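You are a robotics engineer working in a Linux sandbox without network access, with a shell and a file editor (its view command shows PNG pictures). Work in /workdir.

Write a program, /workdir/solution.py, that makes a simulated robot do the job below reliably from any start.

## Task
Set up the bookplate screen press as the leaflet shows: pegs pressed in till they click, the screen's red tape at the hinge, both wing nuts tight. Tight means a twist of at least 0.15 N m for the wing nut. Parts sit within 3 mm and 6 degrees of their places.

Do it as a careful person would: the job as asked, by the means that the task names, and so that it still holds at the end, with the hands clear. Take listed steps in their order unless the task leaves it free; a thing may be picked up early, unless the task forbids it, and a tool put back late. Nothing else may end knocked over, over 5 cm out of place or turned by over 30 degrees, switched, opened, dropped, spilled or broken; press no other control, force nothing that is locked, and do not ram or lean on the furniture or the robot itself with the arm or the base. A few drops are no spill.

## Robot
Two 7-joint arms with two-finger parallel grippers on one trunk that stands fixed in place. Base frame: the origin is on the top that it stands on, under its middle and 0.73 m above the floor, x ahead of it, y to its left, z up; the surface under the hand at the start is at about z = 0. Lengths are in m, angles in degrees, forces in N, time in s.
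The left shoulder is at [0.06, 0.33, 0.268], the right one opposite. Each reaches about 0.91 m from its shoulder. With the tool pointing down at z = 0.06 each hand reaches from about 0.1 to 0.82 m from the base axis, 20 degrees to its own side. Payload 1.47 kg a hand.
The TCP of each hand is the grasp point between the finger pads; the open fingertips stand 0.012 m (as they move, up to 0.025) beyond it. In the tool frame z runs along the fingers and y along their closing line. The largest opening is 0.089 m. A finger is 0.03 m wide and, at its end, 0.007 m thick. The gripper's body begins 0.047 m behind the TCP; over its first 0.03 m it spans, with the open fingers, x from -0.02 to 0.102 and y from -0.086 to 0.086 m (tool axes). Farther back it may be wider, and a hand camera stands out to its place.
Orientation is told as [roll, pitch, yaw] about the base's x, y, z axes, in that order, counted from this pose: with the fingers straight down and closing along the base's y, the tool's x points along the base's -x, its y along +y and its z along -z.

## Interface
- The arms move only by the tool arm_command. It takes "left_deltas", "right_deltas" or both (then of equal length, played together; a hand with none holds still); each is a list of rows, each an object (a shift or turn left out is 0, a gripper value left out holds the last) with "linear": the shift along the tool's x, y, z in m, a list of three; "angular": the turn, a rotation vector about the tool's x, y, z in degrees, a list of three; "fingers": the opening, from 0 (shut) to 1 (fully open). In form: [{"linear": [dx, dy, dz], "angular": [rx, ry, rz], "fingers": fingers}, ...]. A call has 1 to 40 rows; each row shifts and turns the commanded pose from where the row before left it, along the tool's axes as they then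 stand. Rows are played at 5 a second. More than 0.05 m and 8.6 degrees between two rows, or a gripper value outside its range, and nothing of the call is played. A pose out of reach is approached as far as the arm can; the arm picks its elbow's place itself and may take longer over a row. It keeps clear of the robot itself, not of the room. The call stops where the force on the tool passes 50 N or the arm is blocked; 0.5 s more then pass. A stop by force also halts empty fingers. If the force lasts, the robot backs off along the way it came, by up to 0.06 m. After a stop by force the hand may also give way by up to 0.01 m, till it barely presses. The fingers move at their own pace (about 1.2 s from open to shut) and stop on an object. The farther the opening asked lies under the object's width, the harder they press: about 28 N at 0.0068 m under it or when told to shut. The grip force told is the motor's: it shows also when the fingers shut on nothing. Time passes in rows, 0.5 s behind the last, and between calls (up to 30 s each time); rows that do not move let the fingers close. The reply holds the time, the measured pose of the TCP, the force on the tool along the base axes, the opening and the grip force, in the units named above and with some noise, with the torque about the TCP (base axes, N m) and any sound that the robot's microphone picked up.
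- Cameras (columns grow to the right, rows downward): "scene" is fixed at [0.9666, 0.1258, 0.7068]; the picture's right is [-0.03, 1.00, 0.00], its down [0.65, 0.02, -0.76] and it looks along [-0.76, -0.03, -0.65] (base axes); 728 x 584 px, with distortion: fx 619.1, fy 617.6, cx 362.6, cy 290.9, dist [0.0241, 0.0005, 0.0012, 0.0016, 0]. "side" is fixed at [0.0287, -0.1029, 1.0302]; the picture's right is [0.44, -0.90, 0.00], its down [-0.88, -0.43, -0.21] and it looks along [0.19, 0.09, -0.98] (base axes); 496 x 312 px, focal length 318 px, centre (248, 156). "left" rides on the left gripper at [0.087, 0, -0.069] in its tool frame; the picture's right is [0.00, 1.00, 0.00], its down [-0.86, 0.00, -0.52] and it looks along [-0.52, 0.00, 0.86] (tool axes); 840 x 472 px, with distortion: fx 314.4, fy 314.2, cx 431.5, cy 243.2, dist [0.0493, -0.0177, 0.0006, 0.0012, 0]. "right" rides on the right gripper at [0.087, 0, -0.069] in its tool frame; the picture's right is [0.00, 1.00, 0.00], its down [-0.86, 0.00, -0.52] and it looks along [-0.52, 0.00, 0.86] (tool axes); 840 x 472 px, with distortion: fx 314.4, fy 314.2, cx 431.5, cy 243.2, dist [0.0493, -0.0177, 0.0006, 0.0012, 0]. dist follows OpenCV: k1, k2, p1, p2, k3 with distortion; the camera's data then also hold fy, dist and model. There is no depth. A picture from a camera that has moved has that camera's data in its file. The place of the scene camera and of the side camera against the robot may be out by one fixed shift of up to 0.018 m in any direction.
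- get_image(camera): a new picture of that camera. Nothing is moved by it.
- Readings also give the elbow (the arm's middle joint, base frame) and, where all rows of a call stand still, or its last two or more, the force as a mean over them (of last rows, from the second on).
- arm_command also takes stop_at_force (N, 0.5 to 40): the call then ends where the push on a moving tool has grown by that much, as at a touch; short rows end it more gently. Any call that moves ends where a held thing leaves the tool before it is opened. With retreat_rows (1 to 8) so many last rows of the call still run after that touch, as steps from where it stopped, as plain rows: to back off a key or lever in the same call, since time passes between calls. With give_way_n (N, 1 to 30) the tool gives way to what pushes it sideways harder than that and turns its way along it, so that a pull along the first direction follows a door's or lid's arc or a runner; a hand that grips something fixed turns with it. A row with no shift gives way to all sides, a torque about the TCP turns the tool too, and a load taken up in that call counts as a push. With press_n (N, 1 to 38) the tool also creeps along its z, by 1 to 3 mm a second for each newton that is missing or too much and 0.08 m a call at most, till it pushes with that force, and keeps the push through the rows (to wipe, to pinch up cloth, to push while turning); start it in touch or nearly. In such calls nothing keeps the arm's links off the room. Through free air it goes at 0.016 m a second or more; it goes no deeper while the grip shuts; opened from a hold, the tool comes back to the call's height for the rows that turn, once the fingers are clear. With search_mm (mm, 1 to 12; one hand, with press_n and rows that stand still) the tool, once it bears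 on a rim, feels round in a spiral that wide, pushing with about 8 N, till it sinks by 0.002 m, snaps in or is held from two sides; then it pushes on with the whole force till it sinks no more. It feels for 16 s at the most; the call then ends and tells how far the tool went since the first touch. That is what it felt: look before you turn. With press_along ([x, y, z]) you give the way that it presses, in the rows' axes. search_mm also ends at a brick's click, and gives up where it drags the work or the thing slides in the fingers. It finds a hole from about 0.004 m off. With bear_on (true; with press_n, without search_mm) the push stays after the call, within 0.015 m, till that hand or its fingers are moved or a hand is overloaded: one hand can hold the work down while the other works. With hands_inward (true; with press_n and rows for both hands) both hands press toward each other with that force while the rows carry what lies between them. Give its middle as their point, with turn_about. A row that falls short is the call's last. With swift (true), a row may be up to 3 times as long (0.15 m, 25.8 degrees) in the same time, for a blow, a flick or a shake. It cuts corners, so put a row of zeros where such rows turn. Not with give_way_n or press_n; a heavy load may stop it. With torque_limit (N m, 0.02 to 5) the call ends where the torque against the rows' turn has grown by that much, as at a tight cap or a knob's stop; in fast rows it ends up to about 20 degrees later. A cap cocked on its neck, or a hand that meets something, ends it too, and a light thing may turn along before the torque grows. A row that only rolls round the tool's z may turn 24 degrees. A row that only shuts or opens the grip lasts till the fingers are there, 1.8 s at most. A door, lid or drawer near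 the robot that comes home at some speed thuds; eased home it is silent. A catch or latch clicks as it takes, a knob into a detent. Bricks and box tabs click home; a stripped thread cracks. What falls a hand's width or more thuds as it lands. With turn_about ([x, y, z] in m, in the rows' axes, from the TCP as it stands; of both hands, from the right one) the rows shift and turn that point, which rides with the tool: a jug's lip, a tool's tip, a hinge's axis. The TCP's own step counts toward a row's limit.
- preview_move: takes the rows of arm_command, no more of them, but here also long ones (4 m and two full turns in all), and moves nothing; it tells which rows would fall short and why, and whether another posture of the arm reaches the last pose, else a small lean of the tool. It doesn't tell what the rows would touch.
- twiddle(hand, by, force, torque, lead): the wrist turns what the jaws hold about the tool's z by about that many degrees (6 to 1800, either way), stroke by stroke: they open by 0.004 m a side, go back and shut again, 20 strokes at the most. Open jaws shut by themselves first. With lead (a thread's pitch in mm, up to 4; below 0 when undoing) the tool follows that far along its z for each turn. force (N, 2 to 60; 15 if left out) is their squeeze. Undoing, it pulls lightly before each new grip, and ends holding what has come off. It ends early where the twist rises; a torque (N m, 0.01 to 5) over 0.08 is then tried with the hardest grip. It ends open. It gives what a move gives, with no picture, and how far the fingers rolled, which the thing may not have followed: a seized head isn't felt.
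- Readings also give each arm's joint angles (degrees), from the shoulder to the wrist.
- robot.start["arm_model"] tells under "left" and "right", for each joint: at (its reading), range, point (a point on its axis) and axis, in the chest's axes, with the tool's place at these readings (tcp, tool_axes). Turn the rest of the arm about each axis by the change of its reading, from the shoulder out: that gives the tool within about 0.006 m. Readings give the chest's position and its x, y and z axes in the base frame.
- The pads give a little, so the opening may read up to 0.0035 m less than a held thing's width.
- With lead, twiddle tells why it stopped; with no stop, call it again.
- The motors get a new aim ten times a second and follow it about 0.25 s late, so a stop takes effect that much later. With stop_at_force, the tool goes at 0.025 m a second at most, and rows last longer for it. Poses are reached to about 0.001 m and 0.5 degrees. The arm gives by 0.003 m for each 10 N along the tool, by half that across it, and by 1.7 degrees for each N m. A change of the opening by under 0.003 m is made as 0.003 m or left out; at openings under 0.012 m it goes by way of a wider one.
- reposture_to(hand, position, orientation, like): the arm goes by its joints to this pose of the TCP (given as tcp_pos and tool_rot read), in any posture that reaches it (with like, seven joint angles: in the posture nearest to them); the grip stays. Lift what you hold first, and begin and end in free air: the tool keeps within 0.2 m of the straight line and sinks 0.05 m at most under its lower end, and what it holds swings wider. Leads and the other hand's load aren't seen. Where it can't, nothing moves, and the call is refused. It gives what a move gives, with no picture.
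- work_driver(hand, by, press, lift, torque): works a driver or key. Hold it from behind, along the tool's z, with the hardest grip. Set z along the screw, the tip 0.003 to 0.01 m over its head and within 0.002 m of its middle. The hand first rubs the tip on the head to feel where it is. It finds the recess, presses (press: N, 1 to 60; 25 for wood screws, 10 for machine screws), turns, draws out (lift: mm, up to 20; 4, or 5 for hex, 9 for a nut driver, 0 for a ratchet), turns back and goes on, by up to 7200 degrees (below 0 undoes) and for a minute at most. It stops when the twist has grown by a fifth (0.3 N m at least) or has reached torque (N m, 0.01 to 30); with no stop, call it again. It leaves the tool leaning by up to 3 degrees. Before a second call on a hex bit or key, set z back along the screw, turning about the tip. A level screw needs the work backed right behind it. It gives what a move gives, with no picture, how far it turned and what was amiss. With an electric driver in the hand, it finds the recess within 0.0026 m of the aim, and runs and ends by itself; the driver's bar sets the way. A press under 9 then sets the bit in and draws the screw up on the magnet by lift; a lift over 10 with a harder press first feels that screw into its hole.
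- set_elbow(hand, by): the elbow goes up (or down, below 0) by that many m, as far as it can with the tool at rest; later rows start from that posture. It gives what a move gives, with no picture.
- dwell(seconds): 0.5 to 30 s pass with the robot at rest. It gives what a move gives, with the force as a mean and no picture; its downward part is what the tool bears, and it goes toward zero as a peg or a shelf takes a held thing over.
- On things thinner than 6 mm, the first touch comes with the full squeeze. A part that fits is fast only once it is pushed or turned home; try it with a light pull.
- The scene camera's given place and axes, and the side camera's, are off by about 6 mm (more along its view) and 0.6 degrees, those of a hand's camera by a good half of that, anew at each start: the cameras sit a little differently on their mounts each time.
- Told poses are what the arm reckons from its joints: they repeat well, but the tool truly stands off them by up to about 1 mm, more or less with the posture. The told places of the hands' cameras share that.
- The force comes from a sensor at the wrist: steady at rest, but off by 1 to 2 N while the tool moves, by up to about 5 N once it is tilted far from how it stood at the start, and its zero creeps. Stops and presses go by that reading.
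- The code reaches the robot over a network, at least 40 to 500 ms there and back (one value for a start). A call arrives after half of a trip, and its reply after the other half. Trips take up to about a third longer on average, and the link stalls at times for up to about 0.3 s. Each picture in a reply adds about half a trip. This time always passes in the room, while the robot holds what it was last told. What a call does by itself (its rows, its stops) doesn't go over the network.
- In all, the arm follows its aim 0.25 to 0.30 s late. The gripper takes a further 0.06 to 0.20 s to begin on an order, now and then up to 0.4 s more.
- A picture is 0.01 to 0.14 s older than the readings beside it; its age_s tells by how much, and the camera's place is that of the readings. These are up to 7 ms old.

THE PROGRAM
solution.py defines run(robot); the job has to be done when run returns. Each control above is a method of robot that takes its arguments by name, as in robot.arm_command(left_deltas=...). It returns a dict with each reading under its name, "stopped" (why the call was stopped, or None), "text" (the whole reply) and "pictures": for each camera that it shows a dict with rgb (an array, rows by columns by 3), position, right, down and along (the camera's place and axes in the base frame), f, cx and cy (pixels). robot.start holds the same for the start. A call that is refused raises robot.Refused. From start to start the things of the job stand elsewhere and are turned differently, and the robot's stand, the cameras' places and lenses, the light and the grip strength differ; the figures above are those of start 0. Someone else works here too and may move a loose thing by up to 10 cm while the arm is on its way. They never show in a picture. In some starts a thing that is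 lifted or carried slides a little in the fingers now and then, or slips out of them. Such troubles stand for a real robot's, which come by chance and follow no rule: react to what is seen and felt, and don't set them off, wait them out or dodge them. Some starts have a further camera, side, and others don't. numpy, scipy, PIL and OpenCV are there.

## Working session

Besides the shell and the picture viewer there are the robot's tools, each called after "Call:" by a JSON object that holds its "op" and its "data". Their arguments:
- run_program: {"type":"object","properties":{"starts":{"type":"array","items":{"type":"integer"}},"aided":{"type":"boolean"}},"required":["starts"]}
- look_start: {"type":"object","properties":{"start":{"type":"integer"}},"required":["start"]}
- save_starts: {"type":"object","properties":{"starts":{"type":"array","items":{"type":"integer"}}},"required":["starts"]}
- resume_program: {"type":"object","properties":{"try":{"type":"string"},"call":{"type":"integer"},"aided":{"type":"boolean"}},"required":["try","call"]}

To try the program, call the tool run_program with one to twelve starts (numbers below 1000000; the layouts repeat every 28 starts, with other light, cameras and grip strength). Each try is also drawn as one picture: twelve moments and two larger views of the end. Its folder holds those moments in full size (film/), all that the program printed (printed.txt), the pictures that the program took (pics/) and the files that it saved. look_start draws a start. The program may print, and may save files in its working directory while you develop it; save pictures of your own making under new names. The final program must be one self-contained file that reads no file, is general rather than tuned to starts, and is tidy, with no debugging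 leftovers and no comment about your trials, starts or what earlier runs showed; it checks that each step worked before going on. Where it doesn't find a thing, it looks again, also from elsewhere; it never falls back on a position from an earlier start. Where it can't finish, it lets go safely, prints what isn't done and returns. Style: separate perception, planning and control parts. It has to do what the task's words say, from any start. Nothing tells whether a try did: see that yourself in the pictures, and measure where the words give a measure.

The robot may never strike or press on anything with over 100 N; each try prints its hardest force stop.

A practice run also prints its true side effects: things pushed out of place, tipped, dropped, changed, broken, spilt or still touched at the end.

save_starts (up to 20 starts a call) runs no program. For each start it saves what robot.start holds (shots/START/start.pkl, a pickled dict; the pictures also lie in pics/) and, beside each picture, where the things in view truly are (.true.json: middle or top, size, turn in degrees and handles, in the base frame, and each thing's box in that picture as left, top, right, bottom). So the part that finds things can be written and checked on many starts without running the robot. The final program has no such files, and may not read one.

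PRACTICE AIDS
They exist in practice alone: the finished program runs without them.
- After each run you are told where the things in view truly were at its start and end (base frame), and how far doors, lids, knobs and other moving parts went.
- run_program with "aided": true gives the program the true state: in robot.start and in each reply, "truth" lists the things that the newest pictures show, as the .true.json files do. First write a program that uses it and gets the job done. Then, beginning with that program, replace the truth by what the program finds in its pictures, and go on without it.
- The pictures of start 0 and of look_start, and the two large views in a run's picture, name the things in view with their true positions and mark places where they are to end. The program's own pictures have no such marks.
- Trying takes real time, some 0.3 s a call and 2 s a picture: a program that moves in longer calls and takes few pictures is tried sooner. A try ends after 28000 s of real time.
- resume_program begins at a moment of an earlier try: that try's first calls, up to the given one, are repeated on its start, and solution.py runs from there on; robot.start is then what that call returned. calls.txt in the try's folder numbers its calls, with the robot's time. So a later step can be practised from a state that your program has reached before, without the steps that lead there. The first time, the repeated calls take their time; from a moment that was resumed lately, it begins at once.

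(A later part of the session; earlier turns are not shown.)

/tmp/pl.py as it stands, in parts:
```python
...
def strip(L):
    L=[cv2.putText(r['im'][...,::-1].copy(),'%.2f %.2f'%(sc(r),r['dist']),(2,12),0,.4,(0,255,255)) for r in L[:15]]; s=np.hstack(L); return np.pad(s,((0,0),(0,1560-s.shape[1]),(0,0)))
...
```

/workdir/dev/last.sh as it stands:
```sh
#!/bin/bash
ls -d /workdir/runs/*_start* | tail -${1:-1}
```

```bash
cd /workdir && cat dev/ctx.sh dev/nt.sh; M=1 W=170 dev/ctx.sh runs/039_start236 INJECT 3 40; echo ------; M=1 W=170 dev/ctx.sh runs/039_start238 INJECT 3 40
```

```text
#!/bin/bash
# ctx.sh RUN PATTERN [before] [after] : trace lines round a pattern
grep -B${3:-6} -A${4:-2} -m${M:-99} "$2" /workdir/runs/$1/trace.txt | sed -e "s/  */ /g; s/M\[[^]]*\]//; s/ {}//g; s/like\[[^]]*\]//; s/\[ /[/g; s/ \]/]/g; s/, / /g; s/arm_c //; s/ cpu0\.[0-9]//; s/{'stop_at_force': 8.0}/saf/; s/  */ /g" | cut -c1-${W:-260}
#!/bin/bash
# notes of a run
d=${D:-$(/workdir/dev/last.sh)}
grep '^#' $d/trace.txt | sed -e 's/  */ /g; s/\[ /[/g; s/ \]/]/g; s/^# //; s/ cpu0\.[0-9]//' | grep -v '^discover missing:$' | cut -c1-${W:-220}
------grep: /workdir/runs/runs/039_start236/trace.txt: No such file or directory
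grep: /workdir/runs/runs/039_start238/trace.txt: No such file or directory
```

```bash
cd /workdir && cat src/40_control.py
```

```text
# ======================================================================================
# Control
# ======================================================================================

class Hand:
    """One arm with its gripper and camera. It keeps track of its aim, the commanded pose."""
    ROW_SHIFT, ROW_TURN, CALL_ROWS = 40 * MM, 8.0, 40
    HOP = 40.0
    STIFFNESS = 2 / MM
    TWIST_GIVE = 1.7
    TOUCH = 8.0

    def __init__(self, robot, side):
        self.robot, self.side, self.sign = robot, side, 1 if side == "left" else -1
        self.kinematics, self.camera = Kinematics(robot.start, side), Camera()
        self.reply, self.load, self.tare, self.twist_tare = robot.start, None, np.zeros(3), 0.0
        self.aim = self.pose
        self.park = shift(0.2, self.sign * 0.52, 0.26) @ turn("z", self.sign * 100) @ DOWN
        self.parked_blocks = self.kinematics.blocks(self.kinematics.solve(self.park)[0][0],
                                                    self.park, MAX_OPENING, Kinematics.BERTH)

    # ---- Readings

    def _reading(self, name):
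        return np.array(self.reply[f"{self.side}_{name}"], float)

    @property
    def pose(self):
        rotation = Rotation.from_euler("xyz", self._reading("tool_rot"), degrees=True).as_matrix()
        return rigid(rotation, self._reading("tcp_pos")) @ DOWN

    @property
    def joints(self):
        return self._reading("joint angles")

    @property
    def opening(self):
        return float(self._reading("grip_width"))

    @property
    def force(self):
        return self._reading("force") - self.tare

    @property
    def twist(self):
        return float(self._reading("moment")[2]) - self.twist_tare

    @property
    def clicked(self):
        return "snap" in str(self.reply.get("heard"))

    def blocks(self, berth=0.0):
        return self.kinematics.blocks(self.joints, self.pose, self.opening, berth)

    def load_blocks(self):
        return self.load.kind.shape.blocks(self.pose @ self.load.pose) if self.load else []

    def holds(self, grasp):
        """Whether the fingers have stopped on the thing of a grasp; with slack, it may have turned."""
        least = grasp.width / 3 if grasp.slack else max(grasp.width / 2, grasp.width - 4 * MM)
        return least < self.opening < grasp.width + grasp.slack + 2.5 * MM

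    @property
    def has_lost_load(self):
        return self.opening < min(self.load.width / 2, 10 * MM)

    def check_load(self):
        if self.has_lost_load:
            raise Trouble(f"the {self.load.kind.name} slipped out of the fingers")

    # ---- Free moves

    def _send(self, rows, **options):
        self.reply = self.robot.arm_command(**{f"{self.side}_deltas": rows}, **options)

    def follow(self, poses, step=ROW_SHIFT, twist=ROW_TURN, **options):
        """Moves through some poses; tells whether nothing stopped the hand."""
        marks = [self.aim]
        for goal in poses:
            start, (distance, angle) = marks[-1], gap(marks[-1], goal)
            count = max(1, int(np.ceil(max(distance / step, angle / twist) - 1e-6)))
            marks += [blend(start, goal, (k + 1) / count) for k in range(count)]
        rows = [dict(zip(("linear", "angular"), (part.tolist() for part in difference(a, b))))
                for a, b in zip(marks, marks[1:])]
        for first in range(0, len(rows), self.CALL_ROWS):
            self._send(rows[first:first + self.CALL_ROWS], **options)
            if self.reply["stopped"] or any("out of reach" in key for key in self.reply):
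                self.aim = self.pose
                return False
        self.aim = poses[-1]
        return True

    def move(self, *poses, **options):
        """Moves through some poses, and makes sure of it."""
        if not self.follow(poses, **options):
            self._check_arrival(poses[-1])

    def _check_arrival(self, goal):
        if self.reply["stopped"]:
            if self.load:
                self.check_load()
            raise Trouble(f"the {self.side} hand was {self.reply['stopped']}")
        if not close(self.pose, goal, 4 * MM, 3):
            self.aim = self.pose
            raise Trouble(f"the {self.side} hand did not reach its goal")

    def sweep(self, way, goal):
        """Goes along a way of postures to a goal pose, in short hops."""
        hops = np.vstack([np.linspace(a, b, int(Router.swing(a, b) / self.HOP) + 2)[1:]
                          for a, b in zip(way, way[1:])])
        poses = [*self.kinematics.forward(hops)[0][:-1], goal]
        for start, joints, pose in zip([way[0], *hops], hops, poses):
            self._hop(start, joints, pose)
        self.settle(1.5 * MM)

    def _hop(self, start, joints, pose):
        """Goes from one posture to another by the joints; in close quarters, by rows instead."""
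        angles = Rotation.from_matrix((pose @ DOWN)[:3, :3]).as_euler("xyz", degrees=True)
        try:
            self.reply = self.robot.reposture_to(hand=self.side, position=pose[:3, 3].tolist(),
                                                 orientation=angles.tolist(), like=joints.tolist())
        except self.robot.Refused:
            self.move(*self.kinematics.forward(np.linspace(start, joints, 9)[1:-1])[0], pose)
        else:
            self.aim = self.pose if self.reply["stopped"] else pose
            self._check_arrival(pose)

    def settle(self, tolerance=0.8 * MM):
        """Corrects what the tool is off its aim in free air."""
        goal = self.aim
        for _ in range(3):
            distance, angle = gap(self.pose, goal)
            if distance < tolerance and angle < 0.5:
                break
            self.aim = blend(goal, self.pose, 1.0 if distance > 1.5 * MM else 0.6)
            self.move(goal)
            self.aim = goal

    def grip(self, opening):
        if abs(opening - self.opening) > 1.5 * MM:
            self._send([{"fingers": float(np.clip(opening / MAX_OPENING, 0, 1))}])

    def rest(self):
        """Comes to rest in free air and takes what the wrist then bears as no force."""
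        self.reply = self.robot.dwell(seconds=0.5)
        self.tare, self.twist_tare = self._reading("force"), self._reading("moment")[2]

    def look(self, others):
        self.rest()
        picture = self.robot.get_image(camera=self.side)["pictures"][self.side]
        return View(picture, self.pose, self.opening, self.camera,
                    [*others, *self.kinematics.column()])

    # ---- Moves that expect a touch

    def advance(self, goal):
        """Goes straight to a pose unless it touches something; returns how far it fell short."""
        if self.follow([goal], step=5 * MM, stop_at_force=self.TOUCH):
            return 0.0
        return gap(self.pose, goal)[0]

    def take(self, tool, grasp, name):
        """Goes the last way to a tool pose and shuts the fingers on the thing there."""
        opening = self.opening
        self.move(backed(tool, min(STAND_OFF, gap(self.pose, tool)[0])))
        short = self.advance(backed(tool, 8 * MM))
        if not short:
            self.settle(1.0 * MM)
            short = self.advance(tool)
        if short > 2.5 * MM:
            raise Trouble(f"the fingers were held up on their way to the {name}")
        self.grip(0)
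        if not self.holds(grasp):
            self.grip(opening)
            raise Trouble(f"the fingers did not close on the {name}")

    def let_go(self, opening):
        """Takes the push off what the fingers hold, opens them and rises clear."""
        self.load = None
        self.relax()
        self.grip(opening)
        self.move(raised(self.aim, 10 * MM), step=5 * MM)
        self.move(raised(self.aim, STAND_OFF - 10 * MM))

    def lower(self, goal, limit):
        """Steps down onto a pose till it meets a force or hears a click; returns its height over it.

        In free air the tool is kept over the goal; in touch it gives way to side forces, and goes
        against the outward creep of an arm that pushes down.
        """
        inward = (self.kinematics.base - goal[:3, 3])[:2]
        inward /= np.linalg.norm(inward)
        for _ in range(70):
            force, miss = self.force, (goal - self.pose)[:3, 3]
            if force[2] > limit or miss[2] > 5 * MM:
                break
            if np.linalg.norm(force) < 1.2:
                drop, side = 2 * MM, 0.5 * miss[:2] * (np.linalg.norm(miss[:2]) > 0.4 * MM)
            else:
                drop, side = 1.2 * MM, 0.7 * force[:2] / self.STIFFNESS
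                side += 0.5 * drop * inward * (force[2] > 2)
            self.move(shift(*side, -drop) @ self.aim)
            if self.clicked:
                break
        return self.pose[2, 3] - goal[2, 3]

    def relax(self, push=1.0):
        """Gives way till only a light push downward is left."""
        for _ in range(4):
            excess = self.force - (0, 0, push)
            if np.linalg.norm(excess * (0.5, 0.5, 1)) < 1.8:
                break
            drift = self.pose[:3, 3] - self.aim[:3, 3]
            share = 1 - push / max(push, self.force[2])
            step = share * drift if self.force[2] > 5 else excess * (0.2 * MM, 0.2 * MM, 0.4 * MM)
            self.move(shift(*step) @ self.aim)

    def roll(self, angle, lead, torque):
        """Turns a nut along its thread; tells whether it met the torque on the way."""
        self.follow([self.aim @ shift(z=lead * part / 360) @ turn("z", part)
                     for part in (angle / 2, angle)], twist=18, torque_limit=torque)
        if self.reply["stopped"] and "torque" not in self.reply["stopped"]:
            raise Trouble(f"the {self.side} hand was stopped ({self.reply['stopped']})")
        return bool(self.reply["stopped"])

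    def regrip(self, angle, opening):
        """Opens the fingers, rolls by an angle and shuts them again."""
        self.relax()
        self.grip(opening)
        self.move(self.aim @ turn("z", angle / 2), self.aim @ turn("z", angle), twist=23)
        self.grip(0)

    def wrench(self, angle, torque):
        """Turns a nut on by small steps, up to an angle; tells whether it took the torque."""
        for _ in range(int(angle / 4)):
            if self.twist < torque:
                self.move(self.aim @ turn("z", 4))
        twist = self.twist
        self.move(self.aim @ turn("z", -self.TWIST_GIVE * twist))
        return twist >= torque


class Rig:
    """Both arms among the things on the bench; while one works, the other is parked."""

    def __init__(self, robot):
        self.hands = {side: Hand(robot, side) for side in ("left", "right")}
        self.bench = Bench(min(-0.42, self.hands["right"].pose[1, 3] - 0.14))
        self.shunned = []

    def other(self, hand):
        return self.hands["right" if hand.side == "left" else "left"]

    def surroundings(self, but=None):
        return self.bench.blocks(but) + self.bench.walls + [TABLE]

    def planner(self, hand, but=None, also=()):
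        blocks = [*self.surroundings(but), *self.other(hand).parked_blocks, *also]
        return Planner(hand.side, hand.kinematics, blocks, self.shunned)

    def planners(self, but=None, also=()):
        return [self.planner(hand, but, also) for hand in self.hands.values()]

    def handiest(self, plans):
        """The cheapest of some plans if the way there is counted, too."""
        return min(filter(None, plans), default=None,
                   key=lambda plan: plan.cost + gap(self.hands[plan.side].pose, plan.tool)[0])

    def move(self, hand, goal, joints=None):
        """Brings a hand to a pose by a clear way, with the other hand staying where it is."""
        other = self.other(hand)
        blocks = self.surroundings() + other.blocks(Kinematics.BERTH) + other.load_blocks()
        points = np.vstack([*hand_skin(round(hand.opening, 3), coarse=True),
                            *([load_skin(hand.load)] if hand.load else [])])
        posture = hand.kinematics.solve(goal, joints)[0][0]
        way = Router(hand.kinematics, blocks, points, hand.joints, posture).route()
        if way is None:
            raise Trouble(f"there is no clear way for the {hand.side} hand")
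        hand.sweep(way, goal)

    def park(self, hand):
        if gap(hand.pose, hand.park)[0] > 10 * MM:
            self.move(hand, hand.park)

    def travel(self, hand, goal, joints=None):
        self.park(self.other(hand))
        self.move(hand, goal, joints)

    def look(self, hand):
        return hand.look(self.other(hand).blocks())

    def measure_load(self, hand, height_known=False):
        """Measures how a hand holds its load; returns the picture.

        If the load seems to have slid, it is seen once more against another background.
        """
        views = [self.look(hand)]
        hand.check_load()
        pose = fit_load(views, hand.load, height_known)
        if not close(pose, hand.load.pose, 2.5 * MM, 4):
            aim = hand.aim
            hand.advance(raised(aim, 20 * MM))
            views.append(self.look(hand))
            hand.move(aim)
            pose = fit_load(views, hand.load, height_known)
        hand.load.pose = pose
        return views[0]

    def view_of(self, target, distance, yaw, lean, hands=None):
        """A picture of a point from about the given direction, or None if no hand can take it."""
        hands = hands or [hand for hand in self.hands.values() if not hand.load]
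        plan = self.handiest([self.planner(hand).sight(target, distance, yaw, lean)
                              for hand in hands])
        if plan is None:
            return None
        hand = self.hands[plan.side]
        self.travel(hand, plan.tool, plan.joints)
        return self.look(hand)
```

```bash
cd /workdir && M=1 W=170 dev/ctx.sh 039_start236 INJECT 3 32; echo ------; M=1 W=170 dev/ctx.sh 039_start238 INJECT 3 32
```

```text
131 212.2 repos l 0 p[334.6 -139.8 130.2] r[0.2 -0.2 1.0] F[-0.4 0.0 -0.4] w14.1/28.0 q[56 20 4 108 -2 52 -118] {'head pan tilt': [8.1 62.6]}
132 214.5 repos l 0 p[372.4 4.2 130.] r[0.0 0.1 0.5] F[-0.3 0.2 -0.3] w14.1/28.0 q[46 4 1 129 0 46 -133] {'head pan tilt': [8.1 62.6]}
133 216.5 repos l 0 p[372.7 4.7 70.3] r[0.0 0.1 0.5] F[-0.6 -0.2 -0.4] w14.1/27.9 q[45 11 1 132 0 37 -133] {'head pan tilt': [8.1 62.6]}
# INJECT yellow peg [372.7 4.7 70.3]
134 217.8 l 1 p[372.7 4.5 70.3] r[0.0 0.1 0.5] F[-0.3 -0.1 -0.3] w22.4/0.0 q[45 11 1 132 0 37 -133] {'head pan tilt': [8.1 62.6]}
135 219.3 l 1 p[372.7 4.5 70.3] r[0.0 0.1 0.5] F[-0.6 -0.1 0.0] w0.0/22.7 q[45 11 1 132 0 37 -133] {'head pan tilt': [8.1 62.6]}
# STATE 1d call 135
# PRINT The yellow peg slipped out of the fingers over its place.
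136 221.2 l 5 saf p[372.7 4.4 96.] r[0.0 0.0 0.5] F[-0.5 0.0 -0.7] w0.0/22.1 q[45 8 2 131 0 41 -133] {'head pan tilt': [8.1 62.6]}
137 223.1 l 1 p[372.7 4.8 95.5] r[0.0 0.1 0.5] F[-0.3 0.1 -0.5] w44.2/0.0 q[45 8 1 131 0 41 -133] {'head pan tilt': [8.1 62.6]}
138 224.5 dwell l 0 p[372.7 4.8 95.5] r[0.0 0.1 0.5] F[-0.2 0.1 -0.8] w44.2/0.0 q[45 8 1 131 0 41 -133] {'head pan tilt': [8.1 62.6]}
139 PIC l #21
# measure_board [-0.4 0.1 0.2][-0. -0. -0.] [457. 30. 0.2] h0.2 s0.0 e0.79
# inspect yellow peg False [0. 0. 0.][0. 0. 0.] TRUE d[7.1 3.7 -5.3] y-84.0 t90
# route 2 [15. 15.] [46. 5. 0. 128. -4. 50. -40.]
140 228.2 repos l 0 p[372.4 20.2 127.2] r[-0.1 -4.8 90.5] F[-0.3 0.5 -0.5] w44.2/0.0 q[48 5 -2 129 -4 50 -41] {'head pan tilt': [8.1 62.6]}
141 229.6 dwell l 0 p[372.3 20.3 126.9] r[0.0 -4.8 90.4] F[-0.3 0.5 -0.6] w44.2/0.0 q[48 5 -2 128 -4 50 -41] {'head pan tilt': [8.1 62.6]}
142 PIC l #22
# measure_board [0.3 0.1 0.2][0. -0. -0.] [457.3 30.2 0.2] h0.2 s0.0 e0.80
# inspect yellow peg False [0. 0. 0.][0. 0. 0.] TRUE d[7.4 3.9 -5.3] y-84.0 t90
# route 2 [15. 15.] [46. 4. -0. 131. 5. 41. 133.]
143 233.3 repos l 0 p[371.7 3.4 126.] r[0.0 -0.1 -179.7] F[-0.3 0.6 -0.4] w44.2/0.0 q[50 5 -4 130 1 46 46] {'head pan tilt': [8.1 62.6]}
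144 236.0 repos l 0 p[372.4 -11.2 126.] r[-0.1 -5.1 -89.5] F[-0.4 0.0 -0.5] w44.2/0.1 q[52 4 -6 131 6 41 132] {'head pan tilt': [8.1 62.6]}
145 237.4 dwell l 0 p[372.3 -11.2 126.] r[0.0 -5.1 -89.6] F[-0.2 -0.2 -0.5] w44.2/0.0 q[52 4 -6 131 6 41 132] {'head pan tilt': [8.1 62.6]}
146 PIC l #23
# measure_board [0. -0.2 0.1][-0. -0. 0.1] [457.3 30. 0.1] h0.3 s0.0 e0.83
# inspect yellow peg True [-1.6 0.2 3.8][-0. -0.8 -0.2] TRUE d[5.8 3.7 -1.5] y-84.0 t90
# route 2 [15. 15.] [46. 7. -0. 131. 0. 41. -134.]
147 242.4 repos l 0 p[372.8 -4.3 113.5] r[1.6 1.9 135.5] F[-0.6 0.0 -0.8] w44.2/0.0 q[43 6 3 131 2 41 0] {'head pan tilt': [8.1 62.6]}
148 246.1 repos l 0 p[372.4 4.8 99.1] r[-0.1 0.1 0.5] F[-0.5 0.3 -0.3] w44.2/0.0 q[40 8 6 131 -1 41 -133] {'head pan tilt': [8.1 62.6]}
149 247.6 l 1 p[372.4 4.8 99.2] r[-0.1 0.1 0.5] F[-0.6 0.1 -0.2] w28.2/0.1 q[40 8 6 131 -1 41 -133] {'head pan tilt': [8.1 62.6]}
150 249.0 dwell l 0 p[372.4 4.8 99.2] r[-0.1 0.1 0.5] F[-0.5 0.2 -0.3] w28.2/0.1 q[40 8 6 131 -1 41 -133] {'head pan tilt': [8.1 62.6]}
151 PIC l #24
# measure_board [-0.2 0. 0.3][-0. -0. -0.] [457.1 30. 0.3] h0.2 s0.0 e0.79
# inspect yellow peg False [-1.6 0.2 3.8][-0. -0.8 -0.2] TRUE d[5.6 3.8 -1.5] y-84.0 t90
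152 251.2 dwell l 0 p[372.4 4.8 99.2] r[-0.1 0.1 0.5] F[-0.6 -0.1 -0.6] w28.2/0.1 q[40 8 6 131 -1 41 -133] {'head pan tilt': [8.1 62.6]}
------
227 323.6 repos r 0 p[245.6 -51.7 130.5] r[0.0 -0.1 161.6] F[0.3 0.3 -0.2] w15.1/27.7 q[54 -18 3 152 1 45 74]
228 325.3 repos r 0 p[277.9 103.9 156.] r[-0.1 -0.6 163.5] F[0.2 -0.1 -0.1] w15.1/28.2 q[55 8 8 120 0 52 80]
229 327.7 repos r 0 p[269.3 245.8 129.7] r[-0.1 -0.1 164.8] F[0.0 0.0 -0.1] w15.1/27.7 q[70 33 0 88 0 59 85]
# INJECT black peg [269.3 245.8 129.7]
230 328.9 r 1 p[269.3 245.6 129.7] r[-0.1 -0.1 165.3] F[0.4 0.1 -0.1] w23.0/0.1 q[70 33 0 88 0 59 85]
231 330.4 r 1 p[269.3 245.9 130.8] r[-0.1 -0.1 165.3] F[0.1 0.2 -0.2] w0.0/21.9 q[70 33 0 88 0 59 85]
# STATE 3d call 231
# PRINT The black peg slipped out of the fingers over its place.
232 332.4 r 5 saf p[269.7 246.2 155.5] r[-0.1 -0.1 165.3] F[0.1 0.0 -0.2] w0.0/21.8 q[70 31 0 86 0 62 85]
233 334.2 r 1 p[269.7 246.2 155.3] r[-0.1 -0.1 165.3] F[0.2 0.1 -0.1] w44.3/0.1 q[70 31 0 86 0 62 85]
234 335.5 dwell r 0 p[269.7 246.2 155.3] r[-0.1 -0.1 165.3] F[0.1 0.0 -0.3] w44.3/0.0 q[70 31 0 86 0 62 85]
235 PIC r #28
# measure_board [0. -0.1 0.5][-0.1 -0. -0.] [457.1 179.3 0.5] h0.1 s0.1 e0.91
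# inspect black peg False [0. 0. 0.][0. 0. 0.] TRUE d[-0.1 -14. -5.8] y-179.0 t90
# route 2 [15. 15.] [69. 20. 0. 112. 2. 37. -7.]
236 338.9 repos r 0 p[259.7 205.5 120.2] r[-0.1 10.0 -104.6] F[0.4 0.2 -0.1] w44.3/0.0 q[67 20 2 113 1 37 -7]
237 340.2 dwell r 0 p[259.6 205.5 120.4] r[-0.1 9.9 -104.7] F[0.5 0.1 -0.3] w44.3/0.2 q[67 20 2 112 1 38 -7]
238 PIC r #29
# measure_board [-0.4 0.3 0.5][-0.1 -0. 0.] [456.7 179.7 0.5] h0.1 s0.1 e0.79
# inspect black peg True [0.8 0.9 -0.9][-0.3 0. 0.] TRUE d[0.3 -12.9 -6.7] y-179.0 t90
# route 2 [15. 15.] [70. 35. 0. 89. -0. 55. 55.]
239 343.1 repos r 0 p[269.5 246.6 99.5] r[-0.1 0.1 -165.0] F[0.5 0.1 -0.1] w44.3/0.2 q[69 35 1 90 -1 55 55]
240 344.5 r 1 p[269.6 246.7 99.6] r[-0.1 0.1 -164.9] F[0.4 0.1 0.0] w29.5/0.0 q[69 35 1 90 -1 55 55]
241 345.7 dwell r 0 p[269.6 246.7 99.6] r[-0.1 0.1 -164.9] F[0.4 0.2 0.0] w29.5/0.1 q[69 35 1 90 -1 55 55]
242 PIC r #30
# measure_board [0.1 -0.2 0.5][-0.1 -0. -0.] [456.7 179.5 0.5] h0.1 s0.1 e0.88
# inspect black peg False [0.8 0.9 -0.9][-0.3 0. 0.] TRUE d[0.4 -12.9 -6.7] y-179.0 t90
243 347.5 dwell r 0 p[269.6 246.7 99.6] r[-0.1 0.1 -164.9] F[0.4 0.1 -0.2] w29.5/0.0 q[69 35 1 90 -1 55 55]
244 PIC r #31
# measure_board [-0. 0. 0.5][-0.1 -0. -0.] [456.7 179.5 0.5] h0.1 s0.1 e0.89
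# inspect black peg False [0.8 0.9 -0.9][-0.3 0. 0.] TRUE d[0.4 -12.9 -6.7] y-179.0 t90
# route 2 [15. 15.] [70. 34. -0. 85. -3. 65. -33.]
245 351.0 repos r 0 p[274.9 232.8 127.1] r[-0.1 -5.1 -75.0] F[0.3 0.3 0.0] w29.5/0.1 q[70 34 1 85 -4 65 -33]
246 352.3 dwell r 0 p[274.8 232.8 126.9] r[-0.1 -5.1 -75.1] F[0.3 0.2 -0.1] w29.5/0.1 q[70 34 1 85 -4 65 -33]
247 PIC r #32
# measure_board [0.2 0.3 0.2][-0.1 0. 0.1] [456.9 179.8 0.2] h0.2 s0.1 e0.74
```

```bash
cd /workdir && cat src/22_fit.py; cat dev/t_insp2.py dev/lib3.py
```

```text
class Sketch:
    """How a shape at some pose would look in a view, given the blocks that may hide it."""

    def __init__(self, view, shape, pose, others=()):
        self.view, self.shape, self.pose, self.others = view, shape, pose, others
        self.eye = transform(invert(pose), view.eye)
        drawn = shape.outline(self.eye)
        self.drawn = drawn[self._shown(shape.points[drawn])]
        self.points = transform(pose, shape.points[self.drawn])
        self.pixels = view.project(self.points)
        ahead = view.project(self.points + MM * shape.tangents[self.drawn] @ pose[:3, :3].T)
        along = ahead - self.pixels
        lengths = np.linalg.norm(along, axis=1) + 1e-9
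        self.along = along / lengths[:, None]
        self.across = self.along[:, ::-1] * (1, -1)
        self.weights = lengths / lengths.max(initial=1e-9)
        self.share = len(self.drawn) / max(1, len(drawn))

    def _shown(self, points):
        return self.view.shows(transform(self.pose, points), self.others)

    def _moved(self, points, shifts):
        """Pixels of some points, for each of several small shifts."""
        pixels = self.view.project(points + np.vstack([np.zeros(3), MM * np.eye(3)])[:, None])
        return pixels[0] + np.tensordot(shifts / MM, pixels[1:] - pixels[0], 1)

    def strokes(self):
        """The mask of the pixels along the outline."""
        ends = self.shape.tangents[self.drawn] @ self.pose[:3, :3].T * 3 * MM
        lines = self.view.project(np.stack([self.points - ends, self.points + ends], 1))
        return cv2.polylines(np.zeros(self.view.rgb.shape[:2], np.uint8), np.int32(lines * 8), False,
                             1, thickness=5, shift=3)

    def edge_match(self, shifts=np.zeros((1, 3)), edges=None):
        """For each shift of the shape, how well its outline lies on edges of the picture."""
        if not len(self.points):
            return np.zeros(len(shifts))
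        x, y = self.across.T
        wanted = np.c_[x * x - y * y, 2 * x * y] * (self.weights / self.weights.sum())[:, None]
        found = look_up(self.view.edges if edges is None else edges,
                        self._moved(self.points, shifts))
        return found.reshape(len(shifts), -1) @ wanted.ravel()

    def paint_match(self, shifts=np.zeros((1, 3))):
        """For each shift of the shape, the share of its surface that has the right colour."""
        total, count = np.zeros(len(shifts)), 0
        for paint, dabs in self.shape.dabs.items():
            dabs = dabs[~self.shape.hides(dabs[:, 0], self.eye)]
            points, normals = dabs[self._shown(dabs[:, 0])].transpose(1, 0, 2)
            if len(points):
                facing = np.clip(3 * normals @ self.eye / np.linalg.norm(self.eye), 0.01, 1)
                pixels = self._moved(transform(self.pose, points), shifts)
                total += look_up(self.view.paints[paint], pixels) @ facing / facing.sum() ** 0.5
                count += facing.sum() ** 0.5
        return total / max(1, count)

    def grey_around(self):
        """The share of a grey shape's close surroundings that is just as grey."""
        view, greys = self.view, GREYS.intersection(self.shape.dabs)
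        if not greys or not len(self.points):
            return 0.0
        step = self.across * 3 * MM * view.focus[0] / np.linalg.norm(self.eye - self.shape.middle)
        pixels = np.vstack([self.pixels + step, self.pixels - step])
        behind = transform(invert(self.pose), view.eye + view.rays(pixels))
        beside = ~self.shape.hides(behind, self.eye) * look_up(view.free, pixels[None])[0]
        grey = np.max([look_up(view.paints[paint], pixels[None])[0] for paint in greys], axis=0)
        return float(grey @ beside / max(1, beside.sum()))

    def edge_offsets(self, reach):
        """How far across the outline the picture's edge lies at each point, and how clear it is."""
        ticks = np.arange(-np.ceil(4 * reach) - 2, np.ceil(4 * reach) + 3) / 2
        lines = self.pixels[:, None] + self.across[:, None] * ticks[:, None]
        tones = sum(look_up(self.view.tones, lines + side * self.along[:, None])
                    for side in (-1, 0, 1)) / 3
        slopes, ticks = np.linalg.norm(tones[:, 2:] - tones[:, :-2], axis=2), ticks[1:-1]
        before, at, after, ticks = slopes[:, :-2], slopes[:, 1:-1], slopes[:, 2:], ticks[1:-1]
        clear = at ** 2 / (at ** 2 + EDGE_STEP ** 2) * ((at >= before) & (at > after))
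        best = (clear * at ** 0.3 * np.exp(-0.5 * (ticks / reach) ** 2)).argmax(1)
        before, at, after, clear = (rows[np.arange(len(best)), best]
                                    for rows in (before, at, after, clear))
        fraction = (after - before) / np.maximum(8 * at - 4 * (before + after), 1e-6)
        return ticks[best] + fraction, clear

    def equations(self, tries, reach):
        """How each of some poses moves the outline's points, how they should move, and weights."""
        moved = self.view.project([transform(pose, self.shape.points[self.drawn]) for pose in tries])
        offsets, clear = self.edge_offsets(reach)
        return (((moved - self.pixels) * self.across).sum(2).T, offsets,
                clear * self.weights * min(2, 150 / len(offsets)))


@dataclass
class Fit:
    """A pose of a shape with how well it agrees with the pictures.

    edge:   the match of its outline
    paint:  the share of its surface that has the right colour
    stray:  the share of its surroundings that could be taken for its surface
    share:  the share of it that shows
    """
    pose: np.ndarray
    edge: float
    paint: float
    stray: float
    share: float

    @property
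    def score(self):
        """Ranks the poses of one thing."""
        return (self.edge + 0.5 * self.paint) * min(1.0, 0.5 + self.share)

    @property
    def merit(self):
        """Ranks the places where a thing may be."""
        return (self.score - min(self.stray, 0.3)) * min(1.0, self.share + 0.2)

    @property
    def clarity(self):
        """The match of the outline, with credit for a colour that stands out."""
        return self.edge + 0.3 * max(0, self.paint - self.stray - 0.4)

    def convinces(self, kind, expected=False):
        """Whether a thing of that kind is there; colour counts for less where it is expected."""
        return (self.clarity > kind.clarity and self.paint > (0.05 if expected else 0.3)
                and self.share > 0.4)


class Fitter:
    """Fits a shape that is somewhere near a pose to some views, with blocks that may hide it."""

    def __init__(self, shape, near, views, blocks=(), span=10 * MM):
        self.shape, self.views, self.span = shape, views, span
        self.middle = transform(near, shape.middle)
        self.hiders = []
        for view in views:
            line = np.linspace(self.middle, view.eye, 30)
            self.hiders.append([block for block in [*blocks, *view.robot]
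                                if block.distance(line).min() < shape.radius + span + 10 * MM])

    def sketches(self, pose):
        return [Sketch(view, self.shape, pose, hiders)
                for view, hiders in zip(self.views, self.hiders)]

    def judge(self, pose):
        sketches = self.sketches(pose)
        shares = np.array([sketch.share for sketch in sketches]) + 1e-9
        matches = [(sketch.edge_match()[0], sketch.paint_match()[0], sketch.grey_around())
                   for sketch in sketches]
        return Fit(pose, *np.average(matches, axis=0, weights=shares), shares.max())

    def refine(self, pose, spreads, axes=np.eye(3), reach=3.0):
        """Moves the shape till its outline lies on the edges that are within reach (pixels).

        The spreads tell how far it may shift (mm) along and turn (degrees) about the given axes.
        """
        frame = rigid(axes, transform(pose, self.shape.middle))
        units = np.array(spreads) * np.repeat([MM, np.radians(1)], 3)
        inside, values = invert(frame) @ pose, np.zeros(6)
        for reach in np.geomspace(reach, 0.9, 6):
            pose, *tries = [frame @ nudge((values + 0.01 * step) * units) @ inside
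                            for step in np.vstack([np.zeros(6), np.eye(6)])]
            rows = [sketch.equations(tries, reach) for sketch in self.sketches(pose)
                    if len(sketch.points) > 5]
            if not rows:
                break
            moves, offsets, weights = map(np.concatenate, zip(*rows))
            slopes, step = moves / 0.01, np.zeros(6)
            for scale in (reach, 0.6 * reach, 0.4 * reach, 0.4 * reach):
                trust = weights / (1 + ((offsets - slopes @ step) / scale) ** 2)
                step = np.linalg.solve(slopes.T * trust @ slopes + np.eye(6),
                                       slopes.T * trust @ offsets - values)
            values += step
        return self.judge(frame @ nudge(values * units) @ inside)

    def loosen(self, fit, margin):
        """A fit in which the shape may lean any way, if that matches better by a margin."""
        free = self.refine(fit.pose, (5, 5, 5, 10, 10, 10), reach=4 + self.shape.radius / (15 * MM))
        return max(fit, replace(free, edge=free.edge - margin), key=lambda fit: fit.score)

    def search(self, guesses, spreads, axes=np.eye(3), keep=4):
        """The best fit among some poses, each of which may be off by the span along two axes."""
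        blur = max(1 * MM, 0.05 * self.shape.radius)
        shifts = level_grid(np.zeros(3), self.span, max(blur, self.span / 12))
        shifts = shifts.reshape(-1, 3) @ axes.T
        widths = [blur * view.focus[0] / np.linalg.norm(view.eye - self.middle)
                  for view in self.views]
        fields = [cv2.GaussianBlur(view.edges, (0, 0), width)
                  for view, width in zip(self.views, widths)]
        ranked = []
        for pose in guesses:
            sketches = self.sketches(pose)
            scores = sum(sketch.share * (sketch.edge_match(shifts, edges)
                                         + 0.5 * sketch.paint_match(shifts))
                         for sketch, edges in zip(sketches, fields))
            scores /= sum(sketch.share for sketch in sketches) + 0.05
            ranked.append((scores.max(), shift(*shifts[scores.argmax()]) @ pose))
        starts = []
        for _, pose in sorted(ranked, key=lambda entry: -entry[0]):
            if len(starts) < keep and not any(close(pose, other, 10 * MM, 24) for other in starts):
                starts.append(pose)
        return max((self.refine(pose, spreads, axes, max(3, *widths)) for pose in starts),
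                   key=lambda fit: fit.score)
exec(open('/workdir/dev/lib3.py').read())
import os
import collections
np.set_printoptions(precision=2,suppress=True,linewidth=200)
SE=[None]+[(K,s) for K in STEPS for s in K.seats]; R=collections.defaultdict(list); L={}
_c=Fit.convinces
def conv(f,k,expected=False): L['f']=f; return _c(f,k,expected)
Fit.convinces=conv
for d in sys.argv[1:]:
  P=None
  for k in range(1,15):
    if not os.path.exists(f'{d}/state{k}.pkl'): continue
    job=restore(d,k); P=P or Pics(d,job); P.job=job; n=pickle.load(open(f'{d}/state{k}.pkl','rb'))['n']; i=max(j for j,p in enumerate(P.log) if p['n']<=n); v=P[i]; b=job.bench
    K,seat=SE[k]; part=min((p for p in b.fitted if p.kind is K),key=lambda p:gap(p.pose,seat)[0]); part.fast=False
    ok=b.inspect(part,v); f=L['f']; off=invert(seat)@part.pose
    if not ok: print('FAIL',d,k)
    R[K.name].append([f.edge,f.paint,np.linalg.norm(off[:2,3])*1e3,off[2,3]*1e3,slant(off)])
for k,v in R.items(): print(k,len(v),'min',np.min(v,0),'max',np.max(v,0))
exec(open('/workdir/dev/lib2.py').read())
import subprocess,time
exec(open('/workdir/dev/spy.py').read())
def last(): return '/workdir/'+subprocess.check_output('/workdir/dev/last.sh').decode().strip().replace('/workdir/','')
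class FakeRobot:
    Refused=KeyError
    def __init__(s,st): s.start=st
def restore(d,k):
    st=pickle.load(open(f'{d}/state{k}.pkl','rb')); job=Job(FakeRobot({**start(int(d.split('start')[-1])%28),**st['start']})); load_state(job,st); return job
class Pics:
    def __init__(s,d,job): s.d=d; s.log=[p for f in sorted(glob.glob(d+'/log*.pkl')) for p in pickle.load(open(f,'rb'))]; s.job=job
    def __getitem__(s,i):
        p=dict(s.log[i]); h=p['hand']; r=p['read']; p['rgb']=cv2.imdecode(p.pop('png'),1); H=s.job.rig.hands[h]; O=s.job.rig.other(H); H.reply=O.reply=r
        v=View(p,H.pose,H.opening,H.camera,O.blocks()+H.kinematics.column()); v.read=r; v.tag=p['tag']; v.side=h; v.truth=p.get('truth'); v.n=p['n']; return v
def near(b,x,y): return min(b.loose,key=lambda t:np.hypot(t.middle[0]*1e3-x,t.middle[1]*1e3-y))
```

```bash
cd /workdir && cat > /tmp/st.py <<'E'
import re,glob,collections,sys
import numpy as np
C=collections.Counter()
for f in sorted(sum((glob.glob(f'/workdir/runs/{a}_*/trace.txt') for a in sys.argv[1:]),[])):
    for i,l in enumerate(open(f)):
        m=re.match(r'#\s*inspect (.*?) (True|False) .*TRUE d\[(.*?)\]\s*y(\S+) t(\S+)',l)
        if m:
            d=np.array(m[3].replace(',',' ').split(),float); t=float(m[5]); good=np.linalg.norm(d[:2])<3.5 and t<6 and (abs(d[2])<3 or 'nut' in m[1] or 'peg' in m[1])
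            C[m[1],m[2],bool(good)]+=1
            if (m[2]=='True')!=good and 'start236' not in f and 'start238' not in f: print(f.split('/')[-2],i,re.sub(' +',' ',l.strip())[:130])
        elif l.startswith('# inspect'): C[re.match(r'#\s*inspect (.*?) (True|False)',l).groups()+('?',)]+=1
for k in sorted(C,key=str): print(k,C[k])
E
python3 /tmp/st.py 039; for s in 241 244 245 246; do echo == $s; M=1 W=190 dev/ctx.sh 039_start$s "did not reach" 7 1; done
```

```text
039_start240 296 # inspect yellow peg True [-0.2 -1.6 -1.5][ 0.7 0.1 -0.1] TRUE d[ 0.6 -4.2 -6.8] y-165.0 t90 cpu0.2
039_start240 310 # inspect yellow peg True [-0.4 -1.8 -1.5][ 0.8 0. -0.2] TRUE d[ 0.2 -4.2 -6.8] y-165.0 t90 cpu0.2
039_start241 1003 # inspect spacer True [ 0.4 -0.4 0. ][ 0.2 0.1 -0.1] TRUE d[-0. -0.1 -0.5] y-87.0 t180 cpu0.3
039_start241 1009 # inspect spacer True [0.9 0.2 0. ][ 0.2 -0.2 -0. ] TRUE d[ 0. 0.5 -0.5] y-87.0 t180 cpu0.3
039_start245 1083 # inspect spacer True [ 0.2 -0.1 0. ][ 0.1 0.2 -0.1] TRUE d[ 0.4 -0.3 -0.5] y-79.0 t180 cpu0.3
039_start245 1089 # inspect spacer True [-0.3 0.2 0. ][-0. -0.3 0.1] TRUE d[ 0.6 0.5 -0.5] y-79.0 t180 cpu0.3
('black peg', 'False', False) 33
('black peg', 'True', False) 13
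('black peg', 'True', True) 20
('jaw', 'True', True) 40
('platen', 'True', True) 20
('screen', 'False', False) 15
('screen', 'True', True) 20
('spacer', 'True', False) 4
('spacer', 'True', True) 36
('squeegee', 'True', True) 20
('wing nut', 'True', True) 60
('yellow peg', 'False', False) 37
('yellow peg', 'True', False) 15
('yellow peg', 'True', True) 38
== 241
419 701.2 r 4 p[171. 428.2 44.9] r[-0.9 43.9 -36.8] F[-0.2 0.0 -0.2] w24.1/27.3 q[70 71 4 47 47 58 -96]
420 702.5 r 1 p[186.7 416.5 66.3] r[-0.8 43.9 -36.8] F[-0.2 -0.3 0.1] w24.1/27.9 q[68 66 4 52 47 59 -98]
# LAYDOWN
# route 3 [10.7 15.] [71. 45. -1. 88. -69. 32. 103.]
421 706.1 repos r 0 p[349.9 429.1 276.3] r[-43.1 29.8 -157.9] F[0.0 -0.7 -0.1] w24.1/27.6 q[63 42 7 72 27 20 11]
422 708.2 repos r 0 p[336.1 379.4 147.6] r[-16.6 28.4 -156.4] F[0.1 -0.1 -0.3] w24.1/28.6 q[68 44 3 80 -21 26 57]
424 710.9 r 8 p[349.2 335.8 86.9] r[-3.8 37.3 -157.1] F[0.2 -0.5 -0.2] w24.1/27.4 q[83 46 -17 87 -35 24 78] {'right hand out of reach approached as far as the arm can': '6: the arm would mee
# PRINT jaw 2: the right hand did not reach its goal
425 712.4 dwell r 0 p[349.1 335.9 86.9] r[-3.9 37.3 -157.1] F[0.1 -0.4 -0.2] w24.1/27.6 q[83 46 -17 87 -35 24 78]
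== 244
# route 3 [13.6 3.] [147. -57. -0. 170. 2. 92. 4.]
641 1017.2 repos r 0 p[179.6 -366.1 130.5] r[0.0 -24.8 145.0] F[-0.4 0.6 -0.4] w22.8/0.0 q[-24 -45 0 169 4 81 9]
642 1018.9 repos r 0 p[173.2 -295.1 135.] r[0.1 -25.0 -179.5] F[-0.2 0.7 0.0] w22.8/0.0 q[10 -47 0 169 4 83 8]
643 1020.7 repos r 0 p[129.7 -242.8 139.9] r[0.0 -24.7 -143.8] F[0.1 0.5 -0.2] w22.8/0.1 q[44 -51 0 170 3 85 7]
644 1022.4 repos r 0 p[69. -224.8 143.9] r[0.1 -24.7 -108.2] F[0.0 0.7 -0.4] w22.8/0.1 q[77 -53 2 170 4 88 5]
645 1024.1 repos r 0 p[12.5 -243.2 147.6] r[-0.2 -25.1 -72.7] F[-0.2 0.8 -0.3] w22.8/0.1 q[110 -55 2 170 4 90 3]
647 1026.0 r 8 p[-1.2 -254.6 149.7] r[0.0 -25.1 -62.0] F[-0.3 0.8 -0.4] w22.8/0.1 q[117 -56 6 170 6 91 0] {'right hand out of reach approached as far as the arm can': "the arm would meet the
# PRINT spacer 1: the right hand did not reach its goal
648 1028.7 r 9 saf p[-9.7 -238.2 190.2] r[-0.1 -25.1 -62.1] F[-0.1 0.8 -0.5] w22.8/0.0 q[117 -52 5 162 5 95 0]
== 245
# inspect jaw True [0.3 0.2 0.][-0.6 0.1 -1.1] TRUE d[-0. -0. 0.] y-91.0 t0
# STATE 8 call 489
# STEP 9 jaw 2
# PICK jaw [101.8 -63.7 5.] left cost1.0 slant23 open38
# route 3 [15. 15.] [82. 20. -0. 115. 2. 68. 2.]
490 694.8 repos l 0 p[278.8 -9.4 212.9] r[-6.4 -18.8 176.2] F[0.3 -0.1 0.0] w44.1/0.0 q[52 2 0 116 10 80 44]
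492 698.7 l 16 p[128.9 -85.8 93.2] r[-0.3 -22.6 108.7] F[0.3 -0.3 0.1] w44.1/0.0 q[68 19 12 115 -1 69 9] {'left hand out of reach approached as far as the arm can': '15: the arm would meet t
# PRINT jaw 2: the left hand did not reach its goal
493 701.9 l 9 saf p[133.8 -100.8 130.6] r[-0.2 -22.5 108.8] F[0.4 -0.3 0.1] w44.1/0.0 q[38 24 46 109 -13 77 19] {'left hand out of reach approached as far as the arm can': '9: the arm would 
== 246
515 667.4 r 2 saf p[193. 185.6 39.2] r[-0.1 21.9 -2.0] F[-0.7 0.1 -0.1] w38.5/0.0 q[64 32 5 106 23 52 -126]
516 668.6 r 1 p[194.6 185.6 39.4] r[-0.1 21.9 -2.0] F[-0.6 -0.1 0.3] w24.0/27.9 q[64 32 4 106 23 52 -126]
517 670.0 r 4 p[194. 185.6 55.3] r[-0.1 21.9 -2.0] F[-0.9 0.0 -0.4] w24.0/28.0 q[64 31 5 106 23 54 -125]
518 671.0 r 1 p[204.6 185.6 81.8] r[-0.2 21.9 -2.0] F[-0.8 0.1 -0.5] w24.0/28.0 q[63 29 4 104 22 58 -124]
# route 4 [15. 10.1] [55. 37. -0. 82. -0. 60. 55.]
519 672.1 repos r 0 p[204.5 185.8 169.9] r[-0.1 21.8 -2.0] F[-0.7 0.0 -0.5] w24.0/28.3 q[62 22 5 99 20 69 -120]
521 673.1 r 16 p[208.4 186.1 169.6] r[-1.5 21.4 -5.6] F[-0.6 0.2 -0.4] w24.0/27.8 q[62 22 5 99 19 69 -117] {'right hand out of reach approached as far as the arm can': '2: the arm would meet
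# PRINT jaw 1: the right hand did not reach its goal
522 674.2 dwell r 0 p[208.3 186.1 169.6] r[-1.5 21.4 -5.6] F[-0.7 0.1 -0.4] w24.0/27.9 q[62 22 5 99 19 69 -117]
```

```bash
cd /workdir && grep -oh "the arm would meet[^'\"}]*" runs/03[3589]_*/trace.txt | sed 's/[0-9.]\+/N/g' | cut -c1-110 | sort | uniq -c | sort -rn | head; grep -n "stopped" runs/039_start240/trace.txt | grep -v torque | cut -c1-60,150-400 | head; M=1 W=150 dev/ctx.sh 039_start240 "yellow peg 3: the fingers" 42 1 | grep -v "route\|measure_board\|dwell" | sed "s/{'head.*//"
```

```text
     27 the arm would meet the other arm; short by N m and N degrees)
      6 the arm would meet the robot
315:233 325.2 arm_c r 1 {} p[335.7 183.2  57.5] r[0.3, 0.0, 17] {'stopped': 's are from after the stop); the commanded pose is now the measured one'}
1096:803 1115.1 arm_c l 5 {'stop_at_force': 8.0} p[424.2 184 1 142   0  45  22] {'stopped': 'e held thing left the tool; the commanded pose is now the measured one'}
203 PIC l #28
# fit_load yellow peg v1 (False,) [-0.2 0. -1.7][-0. 0.1 0.] TRUE d[-0.2 -3.2 -13.9] y-135.0 t69
204 288.2 l 1 p[336.4 183.5 75.3] r[0.1 0.4 15.2] F[-0.1 -0.1 1.1] w14.4/27.9 q[28 -13 -1 160 0 34 -137]
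206 290.4 l 1 p[335.5 182.9 73.1] r[0.2 0.5 15.2] F[-0.3 0.2 0.9] w14.4/27.9 q[29 -13 -1 160 0 34 -137]
207 291.3 l 1 p[335.2 183.6 70.9] r[0.1 0.5 15.2] F[0.0 0.2 0.9] w14.4/27.9 q[29 -12 -1 160 0 33 -137]
208 292.2 l 1 p[336. 182.7 69.1] r[0.1 0.4 15.2] F[-0.2 -0.1 0.8] w14.4/28.6 q[29 -12 -1 160 0 32 -137]
209 293.2 l 1 p[335.9 184.5 66.7] r[0.1 0.5 15.2] F[0.0 -0.1 1.2] w14.4/27.8 q[28 -12 -1 160 0 32 -137]
210 294.1 l 1 p[335.5 182.8 65.6] r[0.1 0.5 15.2] F[-0.1 0.2 0.9] w14.4/27.9 q[29 -11 -1 160 0 32 -137]
211 295.0 l 1 p[335.9 182.9 63.3] r[0.1 0.4 15.2] F[0.3 0.1 1.3] w14.4/27.5 q[29 -11 -1 160 0 31 -137]
212 296.0 l 1 p[335.7 182.7 61.] r[0.1 0.4 15.2] F[-0.2 -0.2 1.2] w14.4/28.7 q[29 -10 -1 160 0 30 -137]
213 296.9 l 1 p[335.9 184.4 58.9] r[0.1 0.5 15.2] F[0.3 -0.2 0.7] w14.4/28.0 q[29 -10 -1 160 0 30 -137]
214 297.8 l 1 p[335.6 182.9 56.7] r[0.1 0.4 15.2] F[0.0 0.3 1.0] w14.4/28.1 q[29 -9 -1 160 0 30 -137]
# lower limit5.0 above-6.0 off[-0.2 -0.4] F[0.2 0.4 -0.2] click0
# lower limit40.0 above-6.0 off[-0.2 -0.4] F[0.2 0.4 -0.2] click0
215 299.2 l 1 p[335.6 183. 56.6] r[0.1 0.5 15.2] F[0.1 0.2 1.0] w22.0/0.0 q[29 -9 -1 160 0 30 -137]
216 300.3 l 2 p[335.6 182.7 66.9] r[0.1 0.4 15.2] F[0.0 -0.2 0.8] w22.0/0.1 q[29 -12 -1 160 0 32 -137]
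217 301.3 l 1 p[335.2 183.1 102.3] r[0.1 0.4 15.2] F[0.6 0.0 0.9] w22.0/0.0 q[29 -18 -1 158 0 40 -137]
219 PIC l #29
# inspect yellow peg True [-0.2 -1.6 -1.5][0.7 0.1 -0.1] TRUE d[0.6 -4.2 -6.8] y-165.0 t90
220 304.6 repos l 0 p[359.5 325.4 157.7] r[-0.1 0.6 43.3] F[0.4 -0.1 1.0] w22.0/0.1 q[0 -29 0 156 1 53 -137]
221 306.0 repos l 0 p[305.6 451.9 211.6] r[-0.2 0.0 71.5] F[0.0 -0.2 0.6] w22.0/0.2 q[-25 -40 -1 154 -1 66 -134]
222 307.4 repos l 0 p[199.3 520.2 260.2] r[-0.1 0.0 100.1] F[-0.2 0.0 0.6] w22.0/0.0 q[-50 -50 -3 151 -2 79 -131]
223 308.8 repos r 0 p[266.1 -419.9 239.8] r[1.4 17.4 -76.0] F[0.2 -0.6 -0.5] w88.9/0.0 q[-35 -41 -1 149 11 85 -142]
224 311.1 repos r 0 p[406.2 -323.9 237.] r[-1.3 11.2 -52.6] F[-0.1 -0.4 -0.4] w88.9/0.0 q[-3 -17 -1 132 8 74 -134]
225 313.5 repos r 0 p[468. -89.9 189.5] r[-1.6 5.1 -26.9] F[-0.2 -0.1 -0.8] w88.9/0.1 q[21 6 8 115 3 63 -125]
226 315.2 repos r 0 p[334.9 183.4 99.] r[0.0 0.1 0.3] F[-0.4 0.6 -0.4] w88.9/0.0 q[60 29 2 99 -1 52 -118]
227 317.7 r 1 p[334.7 183.5 99.1] r[0.2 0.1 0.2] F[0.0 -0.2 -0.6] w28.1/0.1 q[60 29 2 99 -1 52 -118]
229 PIC r #30
# inspect yellow peg True [-0.4 -1.8 -1.5][0.8 0. -0.2] TRUE d[0.2 -4.2 -6.8] y-165.0 t90
230 320.4 r 1 p[334.9 183.5 99.1] r[0.2 0.1 0.2] F[-0.1 -0.1 -0.8] w28.1/0.1 q[60 29 2 99 -1 52 -118]
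231 322.7 r 8 saf p[334.4 183. 62.2] r[0.1 0.1 0.2] F[0.0 0.1 -0.6] w28.1/0.2 q[60 33 3 100 -2 47 -117]
232 323.8 r 2 saf p[334.5 183.3 54.6] r[0.2 0.1 0.2] F[-0.5 0.2 -0.4] w28.1/0.1 q[59 34 3 100 -2 46 -117]
233 325.2 r 1 p[335.7 183.2 57.5] r[0.3 0.0 0.2] F[0.0 -0.3 -0.4] w0.0/22.8 q[59 33 3 100 -2 46 -117] {'stopped': 's are from after the stop); the com
234 326.6 r 1 p[335.6 182.6 56.7] r[0.1 0.1 0.2] F[0.6 -0.9 0.7] w27.7/0.0 q[59 33 3 100 -2 46 -117]
# PRINT yellow peg 3: the fingers did not close on the yellow peg
235 329.1 r 9 saf p[335.3 183.1 100.7] r[0.2 0.1 0.2] F[-0.2 0.0 -0.5] w28.1/0.0 q[59 29 4 99 -2 52 -117]
```

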